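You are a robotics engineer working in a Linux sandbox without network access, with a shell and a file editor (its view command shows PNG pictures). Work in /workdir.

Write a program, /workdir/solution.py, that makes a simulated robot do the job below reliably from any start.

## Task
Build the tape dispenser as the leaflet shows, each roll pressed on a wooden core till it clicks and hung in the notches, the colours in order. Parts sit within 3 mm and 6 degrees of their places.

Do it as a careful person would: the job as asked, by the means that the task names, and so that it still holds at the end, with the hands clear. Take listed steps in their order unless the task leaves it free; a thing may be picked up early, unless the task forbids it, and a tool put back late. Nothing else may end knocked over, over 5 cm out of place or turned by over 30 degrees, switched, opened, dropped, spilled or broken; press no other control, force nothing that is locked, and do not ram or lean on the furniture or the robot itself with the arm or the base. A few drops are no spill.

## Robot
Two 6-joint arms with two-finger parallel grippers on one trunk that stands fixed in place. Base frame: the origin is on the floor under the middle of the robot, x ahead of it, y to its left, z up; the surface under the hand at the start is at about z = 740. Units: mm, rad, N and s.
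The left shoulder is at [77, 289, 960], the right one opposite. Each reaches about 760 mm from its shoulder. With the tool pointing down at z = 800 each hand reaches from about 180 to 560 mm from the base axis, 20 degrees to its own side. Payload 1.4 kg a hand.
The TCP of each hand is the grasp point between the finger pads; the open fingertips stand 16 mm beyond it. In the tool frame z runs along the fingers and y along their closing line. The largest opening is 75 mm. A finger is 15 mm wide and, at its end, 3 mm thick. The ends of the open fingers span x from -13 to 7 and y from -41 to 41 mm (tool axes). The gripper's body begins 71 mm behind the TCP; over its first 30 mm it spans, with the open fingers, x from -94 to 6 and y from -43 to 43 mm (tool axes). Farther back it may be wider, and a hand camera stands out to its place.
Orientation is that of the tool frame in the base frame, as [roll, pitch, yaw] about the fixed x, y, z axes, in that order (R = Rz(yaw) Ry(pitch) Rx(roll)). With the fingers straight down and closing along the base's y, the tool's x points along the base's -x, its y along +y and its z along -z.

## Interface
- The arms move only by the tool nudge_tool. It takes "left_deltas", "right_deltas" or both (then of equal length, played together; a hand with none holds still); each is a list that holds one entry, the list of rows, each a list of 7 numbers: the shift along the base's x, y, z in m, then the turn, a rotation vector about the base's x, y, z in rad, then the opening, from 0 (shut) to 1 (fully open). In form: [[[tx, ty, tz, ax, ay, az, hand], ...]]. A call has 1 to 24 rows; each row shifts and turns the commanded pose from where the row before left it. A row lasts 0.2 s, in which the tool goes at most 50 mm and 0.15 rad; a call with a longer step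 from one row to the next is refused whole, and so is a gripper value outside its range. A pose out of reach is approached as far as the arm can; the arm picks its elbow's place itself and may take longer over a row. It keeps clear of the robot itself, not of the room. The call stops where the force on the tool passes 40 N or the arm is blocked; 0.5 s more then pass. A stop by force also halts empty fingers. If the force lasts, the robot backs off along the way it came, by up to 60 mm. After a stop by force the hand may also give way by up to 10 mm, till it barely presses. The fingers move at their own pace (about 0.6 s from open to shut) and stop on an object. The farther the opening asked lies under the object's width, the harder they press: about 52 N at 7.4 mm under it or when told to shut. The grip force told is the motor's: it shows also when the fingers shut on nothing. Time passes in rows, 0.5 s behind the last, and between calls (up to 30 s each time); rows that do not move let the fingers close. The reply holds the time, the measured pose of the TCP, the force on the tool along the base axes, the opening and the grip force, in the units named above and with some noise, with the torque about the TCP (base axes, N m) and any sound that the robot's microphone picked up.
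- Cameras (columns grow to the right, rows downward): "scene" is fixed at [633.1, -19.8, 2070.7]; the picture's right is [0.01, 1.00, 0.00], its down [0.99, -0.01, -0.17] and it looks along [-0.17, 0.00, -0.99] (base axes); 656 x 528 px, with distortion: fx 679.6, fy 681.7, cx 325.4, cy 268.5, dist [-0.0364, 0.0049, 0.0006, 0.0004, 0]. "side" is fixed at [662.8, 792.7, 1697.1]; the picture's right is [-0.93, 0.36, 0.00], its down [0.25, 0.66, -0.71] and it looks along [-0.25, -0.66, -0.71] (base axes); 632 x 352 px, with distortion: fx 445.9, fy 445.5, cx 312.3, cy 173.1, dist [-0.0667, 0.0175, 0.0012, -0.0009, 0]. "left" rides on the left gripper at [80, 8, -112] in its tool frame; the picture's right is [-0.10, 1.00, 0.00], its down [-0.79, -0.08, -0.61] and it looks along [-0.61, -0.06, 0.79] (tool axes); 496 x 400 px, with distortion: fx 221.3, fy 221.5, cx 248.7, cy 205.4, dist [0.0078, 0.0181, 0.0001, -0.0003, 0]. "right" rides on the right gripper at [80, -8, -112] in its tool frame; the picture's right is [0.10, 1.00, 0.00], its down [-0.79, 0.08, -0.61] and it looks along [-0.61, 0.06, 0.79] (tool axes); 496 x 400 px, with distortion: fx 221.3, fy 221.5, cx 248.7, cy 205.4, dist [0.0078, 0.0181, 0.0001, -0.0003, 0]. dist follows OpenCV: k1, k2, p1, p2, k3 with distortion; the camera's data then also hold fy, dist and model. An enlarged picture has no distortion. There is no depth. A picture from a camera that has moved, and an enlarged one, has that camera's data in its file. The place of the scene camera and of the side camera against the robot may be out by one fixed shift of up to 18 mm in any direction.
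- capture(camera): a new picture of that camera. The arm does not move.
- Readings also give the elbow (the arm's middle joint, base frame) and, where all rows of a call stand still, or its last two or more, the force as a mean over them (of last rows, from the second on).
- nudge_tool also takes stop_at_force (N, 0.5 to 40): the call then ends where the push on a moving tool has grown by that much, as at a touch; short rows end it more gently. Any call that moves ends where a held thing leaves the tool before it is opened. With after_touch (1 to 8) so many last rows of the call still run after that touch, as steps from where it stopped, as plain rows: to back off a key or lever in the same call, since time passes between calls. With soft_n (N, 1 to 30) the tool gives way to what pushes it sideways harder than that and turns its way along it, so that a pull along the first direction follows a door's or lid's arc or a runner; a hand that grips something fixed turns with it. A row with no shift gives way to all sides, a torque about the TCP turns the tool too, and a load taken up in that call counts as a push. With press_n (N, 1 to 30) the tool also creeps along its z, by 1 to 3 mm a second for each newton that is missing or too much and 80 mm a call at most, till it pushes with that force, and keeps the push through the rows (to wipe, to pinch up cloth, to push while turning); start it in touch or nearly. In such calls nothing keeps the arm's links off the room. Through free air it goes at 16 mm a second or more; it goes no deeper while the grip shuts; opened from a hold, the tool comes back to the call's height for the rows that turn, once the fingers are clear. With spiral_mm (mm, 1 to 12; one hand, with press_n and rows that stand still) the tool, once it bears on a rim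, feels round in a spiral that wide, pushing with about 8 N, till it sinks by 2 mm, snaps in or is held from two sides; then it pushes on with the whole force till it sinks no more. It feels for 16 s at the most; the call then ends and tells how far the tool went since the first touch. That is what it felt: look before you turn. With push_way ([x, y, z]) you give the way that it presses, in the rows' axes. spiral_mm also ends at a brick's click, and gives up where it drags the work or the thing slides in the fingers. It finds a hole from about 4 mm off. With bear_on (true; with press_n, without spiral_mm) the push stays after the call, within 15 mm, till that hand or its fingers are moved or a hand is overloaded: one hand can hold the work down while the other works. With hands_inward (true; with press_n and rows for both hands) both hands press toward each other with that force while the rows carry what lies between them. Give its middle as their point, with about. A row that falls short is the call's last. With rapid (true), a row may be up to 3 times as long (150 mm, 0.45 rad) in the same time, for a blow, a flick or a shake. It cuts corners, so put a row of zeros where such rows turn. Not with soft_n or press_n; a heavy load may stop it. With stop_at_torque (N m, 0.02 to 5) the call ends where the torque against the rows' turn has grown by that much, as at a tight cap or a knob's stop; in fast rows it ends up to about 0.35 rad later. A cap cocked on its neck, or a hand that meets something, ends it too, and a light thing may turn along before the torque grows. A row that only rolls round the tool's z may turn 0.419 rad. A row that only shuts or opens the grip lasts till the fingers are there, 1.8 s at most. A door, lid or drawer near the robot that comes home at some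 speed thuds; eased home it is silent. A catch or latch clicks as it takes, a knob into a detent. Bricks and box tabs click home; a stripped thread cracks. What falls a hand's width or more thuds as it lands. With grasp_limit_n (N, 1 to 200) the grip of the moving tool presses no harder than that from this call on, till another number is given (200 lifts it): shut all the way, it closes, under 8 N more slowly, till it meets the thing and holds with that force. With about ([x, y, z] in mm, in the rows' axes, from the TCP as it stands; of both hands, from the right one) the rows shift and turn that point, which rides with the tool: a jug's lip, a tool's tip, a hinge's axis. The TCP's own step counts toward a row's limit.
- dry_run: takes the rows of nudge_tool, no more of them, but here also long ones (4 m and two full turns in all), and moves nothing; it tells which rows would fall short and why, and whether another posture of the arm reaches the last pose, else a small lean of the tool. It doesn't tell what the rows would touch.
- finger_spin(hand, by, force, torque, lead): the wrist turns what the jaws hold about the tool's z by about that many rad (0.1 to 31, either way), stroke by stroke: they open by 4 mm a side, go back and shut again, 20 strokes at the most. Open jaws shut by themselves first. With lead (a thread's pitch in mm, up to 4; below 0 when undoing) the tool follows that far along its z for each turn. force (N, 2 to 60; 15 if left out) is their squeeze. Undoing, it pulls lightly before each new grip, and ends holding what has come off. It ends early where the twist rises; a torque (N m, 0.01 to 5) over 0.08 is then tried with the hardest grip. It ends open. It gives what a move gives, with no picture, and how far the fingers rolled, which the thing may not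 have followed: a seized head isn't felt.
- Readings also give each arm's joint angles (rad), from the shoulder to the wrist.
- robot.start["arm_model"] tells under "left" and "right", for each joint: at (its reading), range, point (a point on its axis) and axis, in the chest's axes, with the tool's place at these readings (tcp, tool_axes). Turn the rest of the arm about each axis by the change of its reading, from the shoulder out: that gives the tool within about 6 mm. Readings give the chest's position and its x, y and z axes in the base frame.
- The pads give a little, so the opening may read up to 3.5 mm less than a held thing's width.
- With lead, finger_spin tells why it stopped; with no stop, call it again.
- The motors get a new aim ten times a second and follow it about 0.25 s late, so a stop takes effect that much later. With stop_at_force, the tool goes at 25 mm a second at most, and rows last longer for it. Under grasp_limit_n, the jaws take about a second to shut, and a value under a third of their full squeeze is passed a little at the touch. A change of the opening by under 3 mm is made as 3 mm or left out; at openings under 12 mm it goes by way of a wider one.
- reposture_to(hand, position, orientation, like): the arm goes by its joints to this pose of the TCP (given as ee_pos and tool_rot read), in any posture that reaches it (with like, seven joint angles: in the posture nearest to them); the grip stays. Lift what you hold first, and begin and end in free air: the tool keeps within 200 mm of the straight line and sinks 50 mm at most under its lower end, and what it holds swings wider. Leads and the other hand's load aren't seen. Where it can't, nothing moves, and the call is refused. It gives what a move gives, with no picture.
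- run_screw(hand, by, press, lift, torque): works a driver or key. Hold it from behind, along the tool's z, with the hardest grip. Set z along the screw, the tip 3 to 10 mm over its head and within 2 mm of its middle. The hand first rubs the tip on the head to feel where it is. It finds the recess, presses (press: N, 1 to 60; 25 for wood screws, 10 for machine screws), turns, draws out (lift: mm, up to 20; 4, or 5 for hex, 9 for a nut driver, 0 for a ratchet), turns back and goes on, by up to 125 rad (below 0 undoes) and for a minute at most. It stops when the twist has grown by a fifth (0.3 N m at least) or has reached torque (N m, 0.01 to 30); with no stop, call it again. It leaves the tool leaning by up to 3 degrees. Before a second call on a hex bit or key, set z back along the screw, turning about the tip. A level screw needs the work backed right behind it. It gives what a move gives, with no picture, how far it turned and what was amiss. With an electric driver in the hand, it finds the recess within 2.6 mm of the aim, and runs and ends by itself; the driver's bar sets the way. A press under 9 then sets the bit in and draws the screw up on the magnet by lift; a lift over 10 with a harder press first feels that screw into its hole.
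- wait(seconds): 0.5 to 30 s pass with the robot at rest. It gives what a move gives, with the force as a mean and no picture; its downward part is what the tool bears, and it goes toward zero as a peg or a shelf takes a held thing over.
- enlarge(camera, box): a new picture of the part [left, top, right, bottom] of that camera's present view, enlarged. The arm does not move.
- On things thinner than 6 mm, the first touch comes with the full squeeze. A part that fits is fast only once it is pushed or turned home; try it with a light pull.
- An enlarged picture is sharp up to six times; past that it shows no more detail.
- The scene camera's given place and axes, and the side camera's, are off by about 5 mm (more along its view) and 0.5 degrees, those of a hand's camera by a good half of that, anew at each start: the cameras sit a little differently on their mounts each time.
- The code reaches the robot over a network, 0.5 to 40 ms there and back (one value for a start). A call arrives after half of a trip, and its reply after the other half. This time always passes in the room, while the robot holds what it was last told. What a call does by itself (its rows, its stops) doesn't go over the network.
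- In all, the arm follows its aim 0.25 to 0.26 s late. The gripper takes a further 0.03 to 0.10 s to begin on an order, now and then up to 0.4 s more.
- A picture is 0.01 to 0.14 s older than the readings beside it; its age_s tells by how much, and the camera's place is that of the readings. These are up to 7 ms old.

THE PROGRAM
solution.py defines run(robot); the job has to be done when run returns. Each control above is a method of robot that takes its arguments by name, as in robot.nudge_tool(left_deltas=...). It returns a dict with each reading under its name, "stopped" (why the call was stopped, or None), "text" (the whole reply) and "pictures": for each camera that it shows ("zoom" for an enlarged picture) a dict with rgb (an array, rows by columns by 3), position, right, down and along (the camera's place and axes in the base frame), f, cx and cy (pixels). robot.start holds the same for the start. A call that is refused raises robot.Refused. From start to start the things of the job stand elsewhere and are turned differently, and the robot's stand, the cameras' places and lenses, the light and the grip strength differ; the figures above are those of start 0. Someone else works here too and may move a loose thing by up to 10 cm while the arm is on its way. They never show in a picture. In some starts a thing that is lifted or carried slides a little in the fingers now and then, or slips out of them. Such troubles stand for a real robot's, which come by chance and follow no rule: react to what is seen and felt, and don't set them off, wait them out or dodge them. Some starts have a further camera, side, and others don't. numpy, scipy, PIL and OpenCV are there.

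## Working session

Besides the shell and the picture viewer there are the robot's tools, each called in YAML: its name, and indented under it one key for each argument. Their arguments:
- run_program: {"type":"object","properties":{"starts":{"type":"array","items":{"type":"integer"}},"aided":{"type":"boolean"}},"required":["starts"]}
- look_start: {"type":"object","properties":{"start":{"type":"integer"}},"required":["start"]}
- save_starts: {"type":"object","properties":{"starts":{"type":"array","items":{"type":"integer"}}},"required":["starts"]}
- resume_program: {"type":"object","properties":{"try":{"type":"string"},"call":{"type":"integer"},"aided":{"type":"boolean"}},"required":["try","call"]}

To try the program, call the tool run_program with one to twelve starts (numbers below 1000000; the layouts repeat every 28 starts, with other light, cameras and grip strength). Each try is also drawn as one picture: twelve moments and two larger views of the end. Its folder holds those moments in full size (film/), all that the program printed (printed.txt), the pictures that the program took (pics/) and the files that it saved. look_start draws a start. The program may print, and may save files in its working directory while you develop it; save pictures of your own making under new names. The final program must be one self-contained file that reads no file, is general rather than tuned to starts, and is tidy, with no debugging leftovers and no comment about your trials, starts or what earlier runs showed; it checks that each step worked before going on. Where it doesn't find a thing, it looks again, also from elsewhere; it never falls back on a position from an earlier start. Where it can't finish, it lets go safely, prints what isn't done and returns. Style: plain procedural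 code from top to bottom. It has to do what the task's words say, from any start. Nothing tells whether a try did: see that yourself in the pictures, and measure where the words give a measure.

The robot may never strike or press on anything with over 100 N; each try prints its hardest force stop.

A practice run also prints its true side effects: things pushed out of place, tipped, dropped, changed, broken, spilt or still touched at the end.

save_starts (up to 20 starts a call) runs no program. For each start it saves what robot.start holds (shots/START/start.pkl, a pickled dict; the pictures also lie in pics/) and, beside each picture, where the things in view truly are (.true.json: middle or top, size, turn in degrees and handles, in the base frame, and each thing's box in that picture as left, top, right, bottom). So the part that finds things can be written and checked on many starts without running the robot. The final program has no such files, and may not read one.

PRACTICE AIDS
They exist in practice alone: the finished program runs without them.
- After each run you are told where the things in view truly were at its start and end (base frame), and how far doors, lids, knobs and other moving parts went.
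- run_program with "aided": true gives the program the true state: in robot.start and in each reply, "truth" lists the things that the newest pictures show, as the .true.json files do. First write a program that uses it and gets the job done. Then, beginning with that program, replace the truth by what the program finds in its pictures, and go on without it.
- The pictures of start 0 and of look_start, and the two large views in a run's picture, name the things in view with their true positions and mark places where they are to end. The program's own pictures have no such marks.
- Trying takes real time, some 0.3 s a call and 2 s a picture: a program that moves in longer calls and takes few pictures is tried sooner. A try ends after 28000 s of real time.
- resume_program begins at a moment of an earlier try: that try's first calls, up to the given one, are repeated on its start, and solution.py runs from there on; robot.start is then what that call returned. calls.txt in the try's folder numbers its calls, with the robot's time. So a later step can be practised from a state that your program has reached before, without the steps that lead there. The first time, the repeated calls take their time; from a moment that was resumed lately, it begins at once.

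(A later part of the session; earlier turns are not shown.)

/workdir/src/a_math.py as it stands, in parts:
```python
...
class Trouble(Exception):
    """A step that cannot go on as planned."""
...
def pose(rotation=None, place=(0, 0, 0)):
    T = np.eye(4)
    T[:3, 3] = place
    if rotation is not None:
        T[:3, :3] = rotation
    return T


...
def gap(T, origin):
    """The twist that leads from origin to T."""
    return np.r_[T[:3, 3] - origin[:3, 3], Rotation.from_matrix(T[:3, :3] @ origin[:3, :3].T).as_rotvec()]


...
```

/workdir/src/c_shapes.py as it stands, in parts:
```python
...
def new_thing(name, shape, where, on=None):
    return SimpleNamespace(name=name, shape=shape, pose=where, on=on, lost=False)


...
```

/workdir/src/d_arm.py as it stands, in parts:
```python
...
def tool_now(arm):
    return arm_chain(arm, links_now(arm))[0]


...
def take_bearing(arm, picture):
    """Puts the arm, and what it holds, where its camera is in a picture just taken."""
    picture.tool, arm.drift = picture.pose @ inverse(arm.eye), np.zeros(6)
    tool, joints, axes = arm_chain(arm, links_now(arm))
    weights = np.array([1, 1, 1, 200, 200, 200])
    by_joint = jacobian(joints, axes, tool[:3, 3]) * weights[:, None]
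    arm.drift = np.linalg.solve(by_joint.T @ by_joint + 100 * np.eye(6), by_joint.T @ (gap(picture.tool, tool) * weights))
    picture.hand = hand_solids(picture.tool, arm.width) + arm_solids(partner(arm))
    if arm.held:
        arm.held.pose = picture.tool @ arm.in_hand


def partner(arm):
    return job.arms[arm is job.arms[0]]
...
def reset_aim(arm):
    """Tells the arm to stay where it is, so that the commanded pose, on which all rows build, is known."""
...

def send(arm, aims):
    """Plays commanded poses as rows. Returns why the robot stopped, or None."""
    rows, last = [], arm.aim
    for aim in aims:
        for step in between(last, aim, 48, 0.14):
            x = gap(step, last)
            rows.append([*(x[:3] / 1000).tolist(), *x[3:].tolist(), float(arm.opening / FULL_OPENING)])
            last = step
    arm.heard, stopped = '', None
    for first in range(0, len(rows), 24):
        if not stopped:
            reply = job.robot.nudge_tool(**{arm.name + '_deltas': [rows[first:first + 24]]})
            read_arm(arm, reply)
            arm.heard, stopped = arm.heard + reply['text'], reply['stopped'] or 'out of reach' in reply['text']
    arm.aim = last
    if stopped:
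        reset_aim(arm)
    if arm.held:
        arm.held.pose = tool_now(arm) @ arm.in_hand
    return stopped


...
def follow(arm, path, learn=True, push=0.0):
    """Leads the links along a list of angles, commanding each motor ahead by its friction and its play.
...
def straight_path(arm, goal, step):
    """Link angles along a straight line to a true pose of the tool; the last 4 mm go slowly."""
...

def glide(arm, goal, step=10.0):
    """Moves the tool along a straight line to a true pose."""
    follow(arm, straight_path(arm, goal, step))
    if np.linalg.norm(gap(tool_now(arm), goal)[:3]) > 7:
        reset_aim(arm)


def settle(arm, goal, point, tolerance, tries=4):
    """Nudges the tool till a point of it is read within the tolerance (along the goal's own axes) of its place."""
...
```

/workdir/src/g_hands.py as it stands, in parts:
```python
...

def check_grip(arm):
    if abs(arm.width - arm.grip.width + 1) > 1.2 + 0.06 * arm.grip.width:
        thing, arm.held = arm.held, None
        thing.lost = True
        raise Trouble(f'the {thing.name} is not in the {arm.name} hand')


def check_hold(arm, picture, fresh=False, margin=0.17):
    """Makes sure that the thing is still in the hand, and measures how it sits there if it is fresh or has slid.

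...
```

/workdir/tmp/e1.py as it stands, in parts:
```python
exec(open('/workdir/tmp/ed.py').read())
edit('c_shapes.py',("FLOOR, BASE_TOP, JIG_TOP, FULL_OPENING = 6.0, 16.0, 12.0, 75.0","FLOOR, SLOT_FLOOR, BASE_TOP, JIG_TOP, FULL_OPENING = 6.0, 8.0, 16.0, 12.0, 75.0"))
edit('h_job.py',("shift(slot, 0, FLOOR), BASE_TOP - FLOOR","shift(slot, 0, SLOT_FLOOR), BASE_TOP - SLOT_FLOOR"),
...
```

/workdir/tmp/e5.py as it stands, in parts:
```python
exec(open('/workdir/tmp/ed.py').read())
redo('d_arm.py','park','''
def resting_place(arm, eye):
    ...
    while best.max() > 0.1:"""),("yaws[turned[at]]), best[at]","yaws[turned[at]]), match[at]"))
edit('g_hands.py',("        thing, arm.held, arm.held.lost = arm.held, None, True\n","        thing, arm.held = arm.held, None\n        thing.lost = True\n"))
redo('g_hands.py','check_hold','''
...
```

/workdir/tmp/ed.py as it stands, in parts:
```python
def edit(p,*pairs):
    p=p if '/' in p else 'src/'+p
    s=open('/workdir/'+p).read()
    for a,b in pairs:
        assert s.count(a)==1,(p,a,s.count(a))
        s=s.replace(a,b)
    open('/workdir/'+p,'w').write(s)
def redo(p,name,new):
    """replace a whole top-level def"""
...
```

```bash
cd /workdir && cp -r src tmp/src_029 && python - <<'E'
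exec(open('/workdir/tmp/ed.py').read())
edit('d_arm.py',("""    if arm.held:
        arm.held.pose = tool_now(arm) @ arm.in_hand
    return stopped
""","""    if arm.held:
        arm.held.pose = tool_now(arm) @ arm.in_hand
        check_grip(arm)
    return stopped
"""),
('''def send(arm, aims):''','''def check_grip(arm):
    """Tells by the fingers' opening whether the held thing is there."""
    if abs(arm.width - arm.grip.width + 1) > 1.2 + 0.06 * arm.grip.width:
        thing, arm.held = arm.held, None
        thing.lost = thing.fallen = True
        raise Trouble(f'the {thing.name} is not in the {arm.name} hand')


def send(arm, aims):'''))
redo('d_arm.py','glide','''def glide(arm, goal, step=10.0):
    """Moves the tool along a straight line to a true pose. A wide miss tells nothing about the joints' lag."""
    lag = arm.lag
    follow(arm, straight_path(arm, goal, step))
    if np.linalg.norm(gap(tool_now(arm), goal)[:3]) > 7:
        arm.lag = lag
        reset_aim(arm)
''')
edit('c_shapes.py',("on=on, lost=False)","on=on, lost=False, fallen=False)"))
edit('g_hands.py',('''def check_grip(arm):
    if abs(arm.width - arm.grip.width + 1) > 1.2 + 0.06 * arm.grip.width:
        thing, arm.held = arm.held, None
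        thing.lost = True
        raise Trouble(f'the {thing.name} is not in the {arm.name} hand')


''',''))
E
cat src/b_camera.py; cat tmp/ed.py
```

```text
# ---------------------------------------------------------------- pictures and the mat's grid

TABLE_HEIGHT = 740.0
MAT_LOW, MAT_HIGH = np.array([-15.0, -25.0]), np.array([655.0, 265.0])
AREA_LOW, AREA_HIGH = np.array([-60.0, -60.0]), np.array([720.0, 450.0])


def prepare(raw):
    """A picture without distortion; told is the camera's pose as the robot gives it."""
    rgb = raw['rgb']
    if 'dist' in raw:
        lens = np.array([[raw['f'], 0, raw['cx']], [0, raw.get('fy', raw['f']), raw['cy']], [0, 0, 1]])
        ideal = np.array([[raw['f'], 0, raw['cx']], [0, raw['f'], raw['cy']], [0, 0, 1]])
        maps = cv2.initUndistortRectifyMap(lens, np.array(raw['dist'], float), None, ideal, rgb.shape[1::-1],
                                           cv2.CV_32F)
        rgb = cv2.remap(rgb, *maps, cv2.INTER_CUBIC, borderMode=cv2.BORDER_REPLICATE)
    axes = Rotation.from_matrix(np.array([raw['right'], raw['down'], raw['along']]).T).as_matrix()
    return SimpleNamespace(rgb=rgb.astype(np.float32), f=raw['f'], centre=np.array([raw['cx'], raw['cy']]) - 0.5,
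                           size=np.array(rgb.shape[1::-1]), told=pose(axes, raw['position']), pose=None,
                           hand=[], chroma=None)


def photograph(camera, box=None):
    if box is None:
        return prepare(job.robot.capture(camera=camera)['pictures'][camera])
    return prepare(job.robot.enlarge(camera=camera, box=[int(edge) for edge in box])['pictures']['zoom'])


def project(picture, points):
    local = (np.asarray(points, float) - picture.pose[:3, 3]) @ picture.pose[:3, :3]
    return picture.f * local[..., :2] / np.maximum(local[..., 2:], 1e-3) + picture.centre


def in_frame(picture, pixels, border=2):
    return np.all((pixels > border) & (pixels < picture.size - 1 - border), axis=-1)


def rays(picture, pixels):
    return np.concatenate([(pixels - picture.centre) / picture.f, np.ones(pixels.shape[:-1] + (1,))], axis=-1)


def sample(image, pixels):
    """The image's values at any array of pixel places."""
    places = np.clip(pixels, -1e4, 1e4).astype(np.float32).reshape(-1, 2)
    padded = np.concatenate([places, np.zeros((1024 - len(places) % 1024, 2), np.float32)]).reshape(-1, 1024, 2)
    values = cv2.remap(image, padded, None, cv2.INTER_LINEAR).reshape((-1,) + image.shape[2:])
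    return values[:len(places)].reshape(pixels.shape[:-1] + image.shape[2:])


def plane_points(low, high, step, z=0.0):
    x, y = np.meshgrid(*(np.arange(*span) for span in zip(low, high, step * np.ones(2))))
    return np.stack([x, y, np.full(x.shape, z)], axis=-1)


def mat_mask(picture):
    red, green, blue = cv2.split(cv2.GaussianBlur(picture.rgb, (0, 0), 1.2) + 4)
    return ((green > 1.2 * red) & (blue > 0.72 * green) & (blue < 1.25 * green)).astype(np.float32)


def grid_lines(picture):
    """Points on the light lines of the mat: rays through each, along its line and beside it, and its strength."""
    sigma = 1.1 if picture.f < 900 else 1.5
    light = np.log(picture.rgb.mean(2) + 12)
    x = np.arange(-7, 8)
    bell = np.exp(-x * x / 2 / sigma ** 2) / (sigma * np.sqrt(2 * np.pi))
    taps = [bell, bell * x / sigma ** 2, bell * (x * x - sigma ** 2) / sigma ** 4]
    gx, gy, xx, xy, yy = (cv2.sepFilter2D(light, cv2.CV_32F, taps[a], taps[b])
                          for a, b in ((1, 0), (0, 1), (2, 0), (1, 1), (0, 2)))
    root = np.hypot(xx - yy, 2 * xy)
    ridge = (root - xx - yy) / 2
    angle = 0.5 * np.arctan2(-2 * xy, yy - xx)
    offset = (gx * np.cos(angle) + gy * np.sin(angle)) / np.maximum(ridge, 1e-6)
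    found = (ridge > 0.004) & (np.abs(offset) < 0.55) & (np.abs(root - ridge) < 0.45 * ridge)
    normals = np.c_[np.cos(angle[found]), np.sin(angle[found])]
    pixels = np.argwhere(found)[:, ::-1] + offset[found][:, None] * normals
    mask, colour = mat_mask(picture), sample(picture.rgb, pixels)
    keep = (sample(mask, pixels + 3 * sigma * normals) > 0.9) & (sample(mask, pixels - 3 * sigma * normals) > 0.9)
    keep &= colour[:, 1] > 1.05 * colour[:, 0]
    pixels, normals, strength = pixels[keep], normals[keep], ridge[found][keep]
    return (rays(picture, np.stack([pixels, pixels + normals[:, ::-1] * (-1, 1), pixels + normals])),
            strength / np.percentile(np.r_[strength, 0.02], 97))


def grid_guesses(lines, guess, spread):
    """Camera poses near guess under which the strong lines fall on a 50 mm grid."""
    pick = np.nonzero(lines[1] > 0.45)[0]
    pick = pick[::len(pick) // 250 + 1]
    first, second = lines[0][:2, pick] @ guess[:3, :3].T
    across = np.argmax(np.abs(np.cross(first, second)[:, :2]), axis=1)
    x = np.random.default_rng(0).multivariate_normal(np.zeros(6), spread, 4000)
    ways = (Rotation.from_rotvec(x[:, 3:]).as_matrix() @ first.T).astype(np.float32)
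    reach = (guess[2, 3] + x[:, 2:3]).astype(np.float32) / np.maximum(-ways[:, 2], 0.05)
    score = 0
    for axis in (0, 1):
        phase = (ways[:, axis] * reach)[:, across == axis] * np.float32(2 * np.pi / 50)
        cosine, sine = np.cos(phase).sum(1), np.sin(phase).sum(1)
        score = score + np.hypot(cosine, sine) / max(len(pick), 1)
        x[:, axis] += (25 - np.arctan2(sine, cosine) * 25 / np.pi - guess[axis, 3] - x[:, axis]) % 50 - 25
    far = np.einsum('ij,jk,ik->i', x, np.linalg.inv(spread), x)
    return [twist(guess, x[i]) for i in np.argsort(0.004 * far - score)[:4]]


def grid_fit(lines, camera, spread):
    """Refines a camera pose on the grid; also tells its doubt, how many strong lines' points fit, and their share."""
    local, strength = lines
    prior, index, strong = np.linalg.inv(spread), np.arange(len(strength)), strength > 0.45
    for pitch, width in ((50, 4), (50, 2.5), (50, 1.5), (50, 0.8), (10, 0.6), (10, 0.4), (10, 0.4)):
        ways = local @ camera[:3, :3].T
        hit, along, beside = ways * (camera[2, 3] / np.maximum(-ways[..., 2:], 0.05))
        axis = np.argmin(np.abs(along - hit)[:, :2], axis=1)
        scale = np.abs(beside - hit)[index, axis] + 1e-6
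        usable = (np.abs(along - hit)[index, axis] < 0.3 * np.abs(along - hit)[index, 1 - axis]) & (scale < 2.5)
        error = (hit[index, axis] + camera[axis, 3] + pitch / 2) % pitch - pitch / 2
        slope = np.eye(3)[axis] - np.outer(hit[index, axis] / hit[:, 2], (0, 0, 1))
        J = np.c_[slope, np.cross(hit, slope)]
        weight = (usable & (strong | (pitch == 10))) * np.minimum(2 * strength, 1) ** 2
        weight /= (1 + (error / np.maximum(width, 0.5 * scale)) ** 2) ** 2 * (scale ** 2 + (width / 2) ** 2)
        H = J.T * weight @ J
        camera = twist(camera, -np.linalg.solve(H + prior, J.T @ (weight * error)))
    fits = usable & strong & (np.abs((hit[index, axis] + camera[axis, 3] + 25) % 50 - 25) < np.maximum(scale, 0.5))
    return SimpleNamespace(camera=camera, doubt=np.linalg.inv(0.05 * H + 0.01 * prior), count=int(fits.sum()),
                           share=fits.sum() / max((usable & strong).sum(), 1))


def localise(picture, lines, guess, spread):
    """Sets the picture's pose from the grid and a guess with its spread. Returns what the grid alone says, or None."""
    picture.pose = guess
    if len(lines[1]) < 100:
        return None
    unsure = np.trace(spread[:3, :3]) > 9
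    found = max((grid_fit(lines, start, spread) for start in [guess] + (grid_guesses(lines, guess, spread) if unsure else [])),
                key=lambda found: found.count)
    x = gap(found.camera, guess)
    surprise = x @ np.linalg.solve(spread + found.doubt, x)
    if found.count < 60 or found.share < 0.8 or surprise > (400 if found.count > 400 and found.share > 0.93 else 50):
        return None
    spread = spread * max(surprise / 12, 1)
    picture.pose = twist(guess, spread @ np.linalg.solve(spread + found.doubt, x))
    return found


def find_mat(picture):
    """Sets the pose of a picture of the scene camera from the outline of the mat."""
    picture.pose = shift(z=-TABLE_HEIGHT) @ picture.told
    mask, step, best = mat_mask(picture), 4, (-np.inf, None)
    points = plane_points((-800, -800), (800, 800), step)
    size = ((MAT_HIGH - MAT_LOW) / step).round().astype(int)
    for yaw in np.radians(np.arange(-180, 0, 1.5)):
        frame = flat(400, 0, yaw)
        view = sample(mask, project(picture, apply(frame, points)))
        inner, outer = (cv2.boxFilter(view, -1, tuple(size + rim), normalize=False) for rim in (0, 16))
        _, score, _, (column, row) = cv2.minMaxLoc(2 * inner - outer)
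        if score > best[0]:
            best = score, frame @ shift(*(points[row, column, :2] - (MAT_LOW + MAT_HIGH) / 2))
    if best[0] < 0.2 * size.prod():
        raise Trouble('the cutting mat is not in view')
    picture.pose = inverse(best[1]) @ picture.pose


def bench_frame(picture):
    """The frame of the mat in the base frame, by a picture of the scene camera."""
    middle = shift(*(MAT_LOW + MAT_HIGH) / 2)
    bench = picture.told @ inverse(picture.pose) @ middle
    return flat(*bench[:2, 3], yaw_of(bench), TABLE_HEIGHT) @ inverse(middle)


def scene_tiles():
    """Enlarged pictures of the whole work area by the scene camera."""
    tiles, size = [], (AREA_HIGH - AREA_LOW) / (3, 2)
    for corner in plane_points(AREA_LOW, AREA_HIGH - 1, size).reshape(-1, 3):
        pixels = project(job.scene, corner + block((-15, size[0] + 15), (-15, size[1] + 15), (0, 30)))
        low, high = np.clip([pixels.min(0), pixels.max(0)], 0, job.scene.size)
        if np.all(high - low > 40):
            tiles.append(photograph('scene', np.r_[low, high]))
            tiles[-1].pose = job.scene.pose @ inverse(job.scene.told) @ tiles[-1].told
    return tiles


def refine_scene(tiles):
    """Sharpens the scene camera's pose on the grid in its enlarged pictures."""
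    found = [grid_lines(tile) for tile in tiles]
    local = [lines[0] @ tile.told[:3, :3].T @ job.scene.told[:3, :3] for lines, tile in zip(found, tiles)]
    away = job.scene.pose[:3, 3] - (*(MAT_LOW + MAT_HIGH) / 2, 0)
    pivot = lever(away)
    pivot[:3, 2] = away / away[2]
    localise(job.scene, (np.concatenate(local, axis=1), np.concatenate([lines[1] for lines in found])),
             job.scene.pose, pivot @ np.diag([6, 6, 15, 0.008, 0.008, 0.015]) ** 2 @ pivot.T)
    for tile in tiles:
        tile.pose = job.scene.pose @ inverse(job.scene.told) @ tile.told


def edit(p,*pairs):
    p=p if '/' in p else 'src/'+p
    s=open('/workdir/'+p).read()
    for a,b in pairs:
        assert s.count(a)==1,(p,a,s.count(a))
        s=s.replace(a,b)
    open('/workdir/'+p,'w').write(s)
def redo(p,name,new):
    """replace a whole top-level def"""
    import re
    p=p if '/' in p else 'src/'+p
    s=open('/workdir/'+p).read()
    m=re.search(r'^def %s\(.*?(?=^\S|\Z)'%name,s,re.S|re.M); assert m,name
    s=s[:m.start()]+(new.strip('\n')+'\n\n\n' if new.strip() else '')+s[m.end():]
    open('/workdir/'+p,'w').write(s)
```

```bash
cd /workdir; ls; wc -l src/*.py
```

```text
__pycache__
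dev
mk.sh
pics
runs
shots
solution.py
src
start0
tmp
  151 src/a_math.py
  191 src/b_camera.py
  243 src/c_shapes.py
  167 src/c_sight.py
  476 src/d_arm.py
  181 src/e_find.py
  171 src/f_plan.py
  248 src/g_hands.py
  160 src/h_job.py
 1988 total
```

```bash
cd /workdir; cat src/g_hands.py src/h_job.py
```

```text
# ---------------------------------------------------------------- taking, handing over and setting down

# How far, and by what angles, a pose may be off: the camera's without the grid, a held part's in the tool's axes.
UNGUIDED = np.array([1.5, 1.5, 1.5, 0.006, 0.006, 0.006])
IN_FINGERS = np.array([1.3, 0.15, 1.6, 0.002, 0.016, 0.002])
SLID = np.array([6.0, 0.15, 6.0, 0.002, 0.15, 0.002])


def look_at(arm, *things, loaded=False):
    return sight(arm, np.concatenate([apply(thing.pose, thing.shape.corners) for thing in things]), loaded)


def play_of(thing):
    """How far a resting thing may be from where it was last seen, along and about its own level axes."""
    if thing is job.jig:
        return ON_TABLE * 0.7
    if thing.on is not None and thing.name in ('cheek', 'rail'):
        return np.array([1.2, 1.0, 0.2, 0.003, 0.01, 0.012])
    if abs(thing.pose[2, :3]).max() < 0.99:
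        return np.array([2.5, 2.5, 0.8, 0.05, 0.05, 0.001])
    return ON_TABLE * (2.5, 2.5, 2, 2, 2, 2.5 if len(thing.shape.turns) == 1 else 0.01)


def track(arm, thing, picture):
    """Fits a resting thing to a picture of the arm's camera; without the grid it also serves as the landmark."""
    frame = flat(*apply(thing.pose, thing.shape.middle)[:2], yaw_of(thing.pose), thing.pose[2, 3])
    shake = UNGUIDED * (not picture.support)
    for scale, needed in ((1, 0.45), (5, 0.58)):
        play = play_of(thing) * (scale, scale, 1, 1, 1, scale)
        found = fit(thing, [picture], np.hypot(play, shake), frame)
        if found.score > needed:
            where = frame @ twist(np.eye(4), found.x * play ** 2 / (play ** 2 + shake ** 2)) @ inverse(frame) @ thing.pose
            picture.pose = where @ inverse(found.pose) @ picture.pose
            take_bearing(arm, picture)
            return move_thing(thing, where)
    thing.lost = True
    raise Trouble(f'the {thing.name} is not where it was')


def pinched(arm):
    """The held thing's pose in the tool's frame, squared up between the fingers."""
    off = arm.in_hand @ arm.grip.tool
    return pose(ry(np.arctan2(off[0, 2], off[2, 2])), off[:3, 3] * (1, 0, 1)) @ inverse(arm.grip.tool)


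def check_hold(arm, picture, fresh=False, margin=0.17):
    """Makes sure that the thing is still in the hand, and measures how it sits there if it is fresh or has slid.

    It counts as slid where another pose fits the picture better by the margin.
    """
    check_grip(arm)
    arm.held.pose = picture.tool @ pinched(arm)
    kept, slid = (fit(arm.held, [picture], doubt, picture.tool) for doubt in (IN_FINGERS, SLID))
    if slid.score > kept.score + margin:
        arm.held.pose = slid.pose
    elif fresh:
        arm.held.pose = kept.pose
    arm.in_hand = inverse(picture.tool) @ arm.held.pose


def close_on(arm, thing, grip):
    before = tool_now(arm)
    set_opening(arm, 0)
    arm.held, arm.grip, arm.in_hand, thing.on = thing, grip, inverse(before) @ thing.pose, None
    arm.in_hand = pinched(arm)
    check_grip(arm)


def draw_back(arm, way):
    """Moves the tool along a straight line, as far of it as the arm reaches."""
    for share in (1, 0.7, 0.4):
        goal = shift(*share * np.asarray(way)) @ tool_now(arm)
        if links_for(arm, goal, -0.02) is not None:
            return glide(arm, goal, 8)


def pick(arm, thing, grip, spin):
    """Takes up a resting thing."""
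    def above(height):
        tool = thing.pose @ grip.tool
        return shift(*height * upward(tool)) @ tool

    thing.pose = thing.pose @ spin
    park(partner(arm))
    set_opening(arm, grip.opening)
    travel(arm, links_for(arm, above(HOVER)))
    planned = thing.pose
    track(arm, thing, look_at(arm, thing))
    if np.linalg.norm(gap(thing.pose, planned)[:3]) > 6:
        raise Trouble(f'the {thing.name} has moved')
    glide(arm, above(32))
    track(arm, thing, look_at(arm, thing))
    settle(arm, above(26), (0, 0, FINGERTIP), (2.5, 1.2, 9))
    glide(arm, above(0), 6)
    try:
        settle(arm, above(0), (0, 0, FINGERTIP), (1.4, 1.0, 1.4))
        if np.linalg.norm(gap(tool_now(arm), above(0))[:3]) > 4.5:
            raise Trouble(f'the fingers do not get round the {thing.name}')
        close_on(arm, thing, grip)
    except Trouble:
        set_opening(arm, grip.opening)
        draw_back(arm, HOVER * upward(tool_now(arm)))
        raise
    draw_back(arm, (0, 0, HOVER))
    check_hold(arm, look_at(arm, thing), True)


def hand_over(giver, goals):
    """Passes the held thing to the other hand, in a grip that suits the goals."""
    thing, taker = giver.held, partner(giver)
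    for grip, spin in second_grips(giver, goals)[:12]:
        cost, giver_links, taker_links = plan_meeting(giver, giver.in_hand @ spin @ grip.tool, grip.opening)
        if np.isfinite(cost):
            break
    else:
        raise Trouble(f'the {thing.name} cannot be handed over')
    giver.in_hand = giver.in_hand @ spin
    giver.grip = SimpleNamespace(**{**vars(giver.grip), 'tool': inverse(spin) @ giver.grip.tool})
    park(taker)
    travel(giver, giver_links)
    check_hold(giver, sight(giver))
    set_opening(taker, grip.opening)
    travel(taker, taker_links)
    for back in (28, 14, 0):
        thing.pose = tool_now(giver) @ giver.in_hand
        picture = look_at(taker, thing)
        found = fit(thing, [picture], (1.5, 1.5, 1.5, 0.015, 0.015, 0.015), thing.pose @ shift(*thing.shape.middle))
        if found.score < 0.4:
            draw_back(taker, -HOVER * tool_now(taker)[:3, 2])
            raise Trouble(f'the {taker.name} hand does not see the {thing.name}')
        thing.pose = found.pose
        glide(taker, thing.pose @ grip.tool @ shift(z=-back), 6)
    settle(taker, thing.pose @ grip.tool, (0, 0, FINGERTIP), (1.2, 0.8, 1.2))
    try:
        close_on(taker, thing, grip)
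    except Trouble:
        thing.lost = False
        set_opening(taker, grip.opening)
        draw_back(taker, -HOVER * tool_now(taker)[:3, 2])
        raise
    giver.held = None
    set_opening(giver, giver.grip.opening)
    draw_back(giver, -HOVER * tool_now(giver)[:3, 2])
    park(giver)
    check_hold(taker, look_at(taker, thing), True)


def holder_of(thing):
    return next((arm for arm in job.arms if arm.held is thing), None)


def fetch(thing, goals):
    """Gets the thing into a hand that can bring it to one of the goals. Returns that arm and that goal."""
    for _ in range(5):
        arm = holder_of(thing)
        if arm:
            actual = SimpleNamespace(tool=inverse(pinched(arm)), release=arm.grip.release)
            goal = plan_placing(arm, thing, actual, goals, strict=False)[1]
            if goal:
                return arm, goal
            hand_over(arm, goals)
        else:
            plan = plan_pick(thing, goals)
            plan = plan if plan[1] else plan_pick(thing, [])
            if not plan[1]:
                raise Trouble(f'no hand can take the {thing.name}')
            pick(plan[1], thing, *plan[2:])
    raise Trouble(f'no grip on the {thing.name} will do')


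def tool_for(arm, goal, height):
    return shift(z=height) @ goal.seat.pose @ goal.pose @ inverse(arm.in_hand)


def offset(arm, goal):
    """How far the held thing's middle is from the goal, and how it is turned, in the seat's axes."""
    middle = shift(*arm.held.shape.middle)
    return gap(inverse(goal.seat.pose) @ tool_now(arm) @ arm.in_hand @ middle, goal.pose @ middle)


def line_up(arm, goal, tolerance, margin):
    """Brings the held thing just over its seat, within the tolerance along x and y and about z."""
    links = links_for(arm, tool_for(arm, goal, max(HOVER, goal.entry + 20)), -0.02)
    park(partner(arm))
    travel(arm, links if links is not None else links_for(arm, tool_for(arm, goal, goal.entry + 20), -0.1))

    def miss():
        return np.abs(offset(arm, goal)[[0, 1, 5]] / tolerance).max()

    for look in range(8):
        picture = look_at(arm, arm.held, goal.seat)
        check_hold(arm, picture, False, margin)
        track(arm, goal.seat, picture)
        if look > 1 and miss() < 1 + 0.1 * (look - 2):
            return
        for attempt in range(4 if look else 0):
            if offset(arm, goal)[2] < goal.entry + 5:
                glide(arm, tool_for(arm, goal, goal.entry + 9))
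            glide(arm, tool_for(arm, goal, goal.entry + 2.5))
            if miss() < 0.9:
                break
        if not look:
            glide(arm, tool_for(arm, goal, goal.entry + 12))


def bear_down(arm, goal, force, height=0.0):
    """Leads the held thing down to a height over its goal and presses on it. Returns how high it then is."""
    path = straight_path(arm, tool_for(arm, goal, height), 2.5)
    tool, joints, axes = arm_chain(arm, path[-1])
    torque = jacobian(joints, axes, apply(tool @ arm.in_hand, arm.held.shape.middle))[2] * -force / 1000
    follow(arm, path + path[-1:] * 6, False, np.outer(np.r_[np.zeros(len(path)), 0.25, 0.5, 0.75, 1, 1, 1], torque))
    return offset(arm, goal)[2]


def seat_in(arm, goal, tolerance, force=3.0):
    """Sets the held thing into its seat; where it catches, it is lifted and tried a little to the side.

    An arm that bears on an edge slips outward, so it aims short.
    """
    short = (apply(inverse(goal.seat.pose), arm.shoulder[:3, 3]) - goal.pose[:3, 3])[:2]
    short /= np.linalg.norm(short)
    for attempt, aside in enumerate(((0, 0), short, (1.2, 0), (-1.2, 0), (0, 1.4), (0, -2.4), (0, 3))):
        trial = new_goal(goal.seat, shift(*(short * (force > 0) + aside)) @ goal.pose, goal.entry)
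        line_up(arm, trial, tolerance, 0.17 if attempt < 4 else 0.06)
        if bear_down(arm, trial, force) < max(2.0, goal.entry / 3):
            return
        draw_back(arm, (0, 0, goal.entry + 15 - offset(arm, goal)[2]))
    raise Trouble(f'the {arm.held.name} does not go into the {goal.seat.name}')


def let_go(arm, seat, where):
    """Releases the held thing, which comes to rest at that pose in the seat's frame, and lifts the hand."""
    thing, arm.held = arm.held, None
    set_opening(arm, arm.grip.release)
    thing.pose, thing.on = seat.pose @ where, seat
    draw_back(arm, HOVER * upward(tool_now(arm)))


def set_down(arm, goal):
    """Puts the held thing on the mat."""
    park(partner(arm))
    travel(arm, links_for(arm, tool_for(arm, goal, HOVER), -0.03))
    check_hold(arm, look_at(arm, arm.held))
    glide(arm, tool_for(arm, goal, 6))
    bear_down(arm, goal, 2)
    let_go(arm, job.mat, level(arm.held.pose))


# ---------------------------------------------------------------- the job

EASY = 9.0


def confirm(arm, thing, seat):
    """Looks whether a part that was let go sits where it should."""
    picture = look_at(arm, thing, seat)
    track(arm, seat, picture)
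    wanted = thing.pose
    track(arm, thing, picture)
    middle = shift(*thing.shape.middle)
    x = gap(thing.pose @ middle, wanted @ middle)
    if np.linalg.norm(x[:3]) > 2.8 or np.linalg.norm(x[3:]) > 0.09:
        raise Trouble(f'the {thing.name} does not sit in the {seat.name}')


def frame_parts():
    """The cheeks and the rail, in the order of building, each with its goal in the base."""
    cheeks = [(cheek, new_goal(job.base, shift(slot, 0, SLOT_FLOOR), BASE_TOP - SLOT_FLOOR)) for cheek, slot in zip(job.cheeks, SLOTS)]
    return cheeks[::-1] + [(job.rail, new_goal(job.base, shift(0, RAIL_SLOT, SLOT_FLOOR + RAIL_SEAT), 42 - RAIL_SEAT))]


def hung(x, height, side, aside=0.0):
    """The pose in the base's frame of a roll with its axis that high in the notches; side says where its flange is."""
    return shift(x, NOTCH, SLOT_FLOOR + height) @ pose(ry(side * np.pi / 2)) @ shift(z=aside - CORE_MIDDLE)


def hanging_goals(x):
    return [new_goal(job.base, hung(x, height, side, 0.65), 76 - height, 0.1 * (height - 46))
            for height in (46, 48, 50, 52) for side in (1, -1)]


def effort(where):
    """How awkward the building would be with the base at that pose; infinite if the hands cannot do it."""
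    kept, total = [(thing, thing.pose) for thing in job.things], 0.0
    job.base.pose, spool = where, new_thing('roll', SPOOLS['red'], np.eye(4))
    for part, goal in frame_parts():
        total += plan_pick(part, [goal])[0] if np.isfinite(total) else 0
        part.pose = where @ goal.pose
    for x in (SLOTS[0] + 14.5, SLOTS[-1] - 14.5):
        total += min(plan_placing(arm, spool, grip, hanging_goals(x))[0] for arm in job.arms for grip in spool.shape.grips[-2:])
    for thing, old in kept:
        thing.pose = old
    return total


def base_goals(yaws):
    """Free places for the base at these turns, the best first."""
    footprint, goals = block(np.linspace(-75, 75, 21), np.linspace(-50.5, 50.5, 15), [8]), []
    for x, y, yaw in itertools.product(range(200, 440, 15), range(45, 190, 15), yaws):
        room = min(distance(thing, apply(flat(x, y, yaw), footprint)).min() for thing in others(job.base))
        if room > 6:
            goals.append(new_goal(job.mat, flat(x, y, yaw), 0, np.hypot(x - 313, y - 140) / 60 + abs(yaw) + 20 / min(room, 25)))
    return sorted(goals, key=lambda goal: goal.cost)


def place_base():
    """Turns the base to face the robot, and shifts it as little as need be, if the hands cannot build it where it lies."""
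    base = job.base
    for _ in range(4):
        if not holder_of(base) and effort(base.pose) < EASY:
            return
        goals = base_goals(np.radians(np.arange(-45, 46, 15)))[:12]
        for goal in goals:
            goal.cost += effort(goal.pose)
        if not holder_of(base) and not plan_pick(base, goals)[1]:
            goals = base_goals(yaw_of(base.pose) * np.array([0.3, 0.5, 0.7]))[:60]
        arm, goal = fetch(base, goals)
        set_down(arm, goal)
        track(arm, base, look_at(arm, base))


def fit_part(part, goal):
    """Sets a cheek into its slot, or the rail into the cheeks."""
    arm, goal = fetch(part, [goal])
    seat_in(arm, goal, (0.6, 0.8, 0.011))
    let_go(arm, job.base, goal.pose)
    confirm(arm, part, job.base)


def hole_of(core):
    """The jig's hole in which a core stands, or None."""
    place = apply(inverse(job.jig.pose), core.pose[:3, 3])
    return next((hole for hole in HOLES if np.linalg.norm(place - (*hole, JIG_TOP - CORE_PIN)) < 3), None)


def roll_goal(hole):
    return new_goal(job.jig, shift(*hole, JIG_TOP - CORE_PIN + ROLL_SEAT), 16.5)


def stand_core(roll):
    """Sees to it that a core stands in the jig, in a hole to which the roll can be brought. Returns that core."""
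    standing = [core for core in job.cores if hole_of(core)]
    if standing:
        return min(standing, key=lambda core: plan_pick(roll, [roll_goal(hole_of(core))])[0])
    goals = [new_goal(job.jig, shift(*hole, JIG_TOP - CORE_PIN), CORE_PIN, min(plan_pick(roll, [roll_goal(hole)])[0], 5))
             for hole in HOLES if min(distance(core, apply(job.jig.pose, ring(22, 22, *hole))).min() for core in job.cores) > 4]
    core = min(job.cores, key=lambda core: plan_pick(core, goals)[0] if not holder_of(core) else 0)
    arm, goal = fetch(core, goals)
    seat_in(arm, goal, (0.6, 0.6, 1))
    let_go(arm, job.jig, goal.pose)
    confirm(arm, core, job.jig)
    return core


def press_roll(roll, colour):
    core = stand_core(roll)
    arm, goal = fetch(roll, [roll_goal(apply(inverse(job.jig.pose), core.pose[:3, 3])[:2])])
    seat_in(arm, goal, (0.8, 0.8, 1), 5)
    for force in (15, 25, 32, 40, 46):
        if 'snap' in arm.heard or 'click' in arm.heard:
            break
        bear_down(arm, goal, force)
    set_opening(arm, 0)
    job.things, job.cores = ([thing for thing in things if thing is not core] for things in (job.things, job.cores))
    roll.shape, arm.in_hand = SPOOLS[colour], arm.in_hand @ shift(z=-ROLL_SEAT)
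    arm.grip = SimpleNamespace(**{**vars(arm.grip), 'tool': shift(z=ROLL_SEAT) @ arm.grip.tool})
    draw_back(arm, (0, 0, HOVER))
    check_hold(arm, look_at(arm, roll), True)


def hang_roll(roll, x):
    arm, goal = fetch(roll, hanging_goals(x))
    seat_in(arm, goal, (0.6, 1.2, 0.02), 0)
    let_go(arm, job.base, hung(x, NOTCH_SEAT, np.sign(goal.pose[0, 2])))
    confirm(arm, roll, job.base)


def persist(step, *arguments):
    """Does a step; after a mishap, what is lost is looked for and the step is begun again."""
    for attempt in range(4):
        try:
            if any(thing.lost for thing in job.things):
                search(look_from_above())
            return step(*arguments)
        except Trouble as trouble:
            print('mishap:', trouble)
    raise Trouble('gave up')


def build():
    persist(place_base)
    for part, goal in frame_parts():
        persist(fit_part, part, goal)
    for roll, colour, x in zip(job.rolls, TAPES, SLOTS + 14.5):
        persist(press_roll, roll, colour)
        persist(hang_roll, roll, x)
    for arm in job.arms:
        park(arm)


def run(robot):
    job.robot = robot
    add_grips()
    try:
        find_everything(robot.start)
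        build()
    except Trouble as trouble:
        print('not done:', trouble)
```

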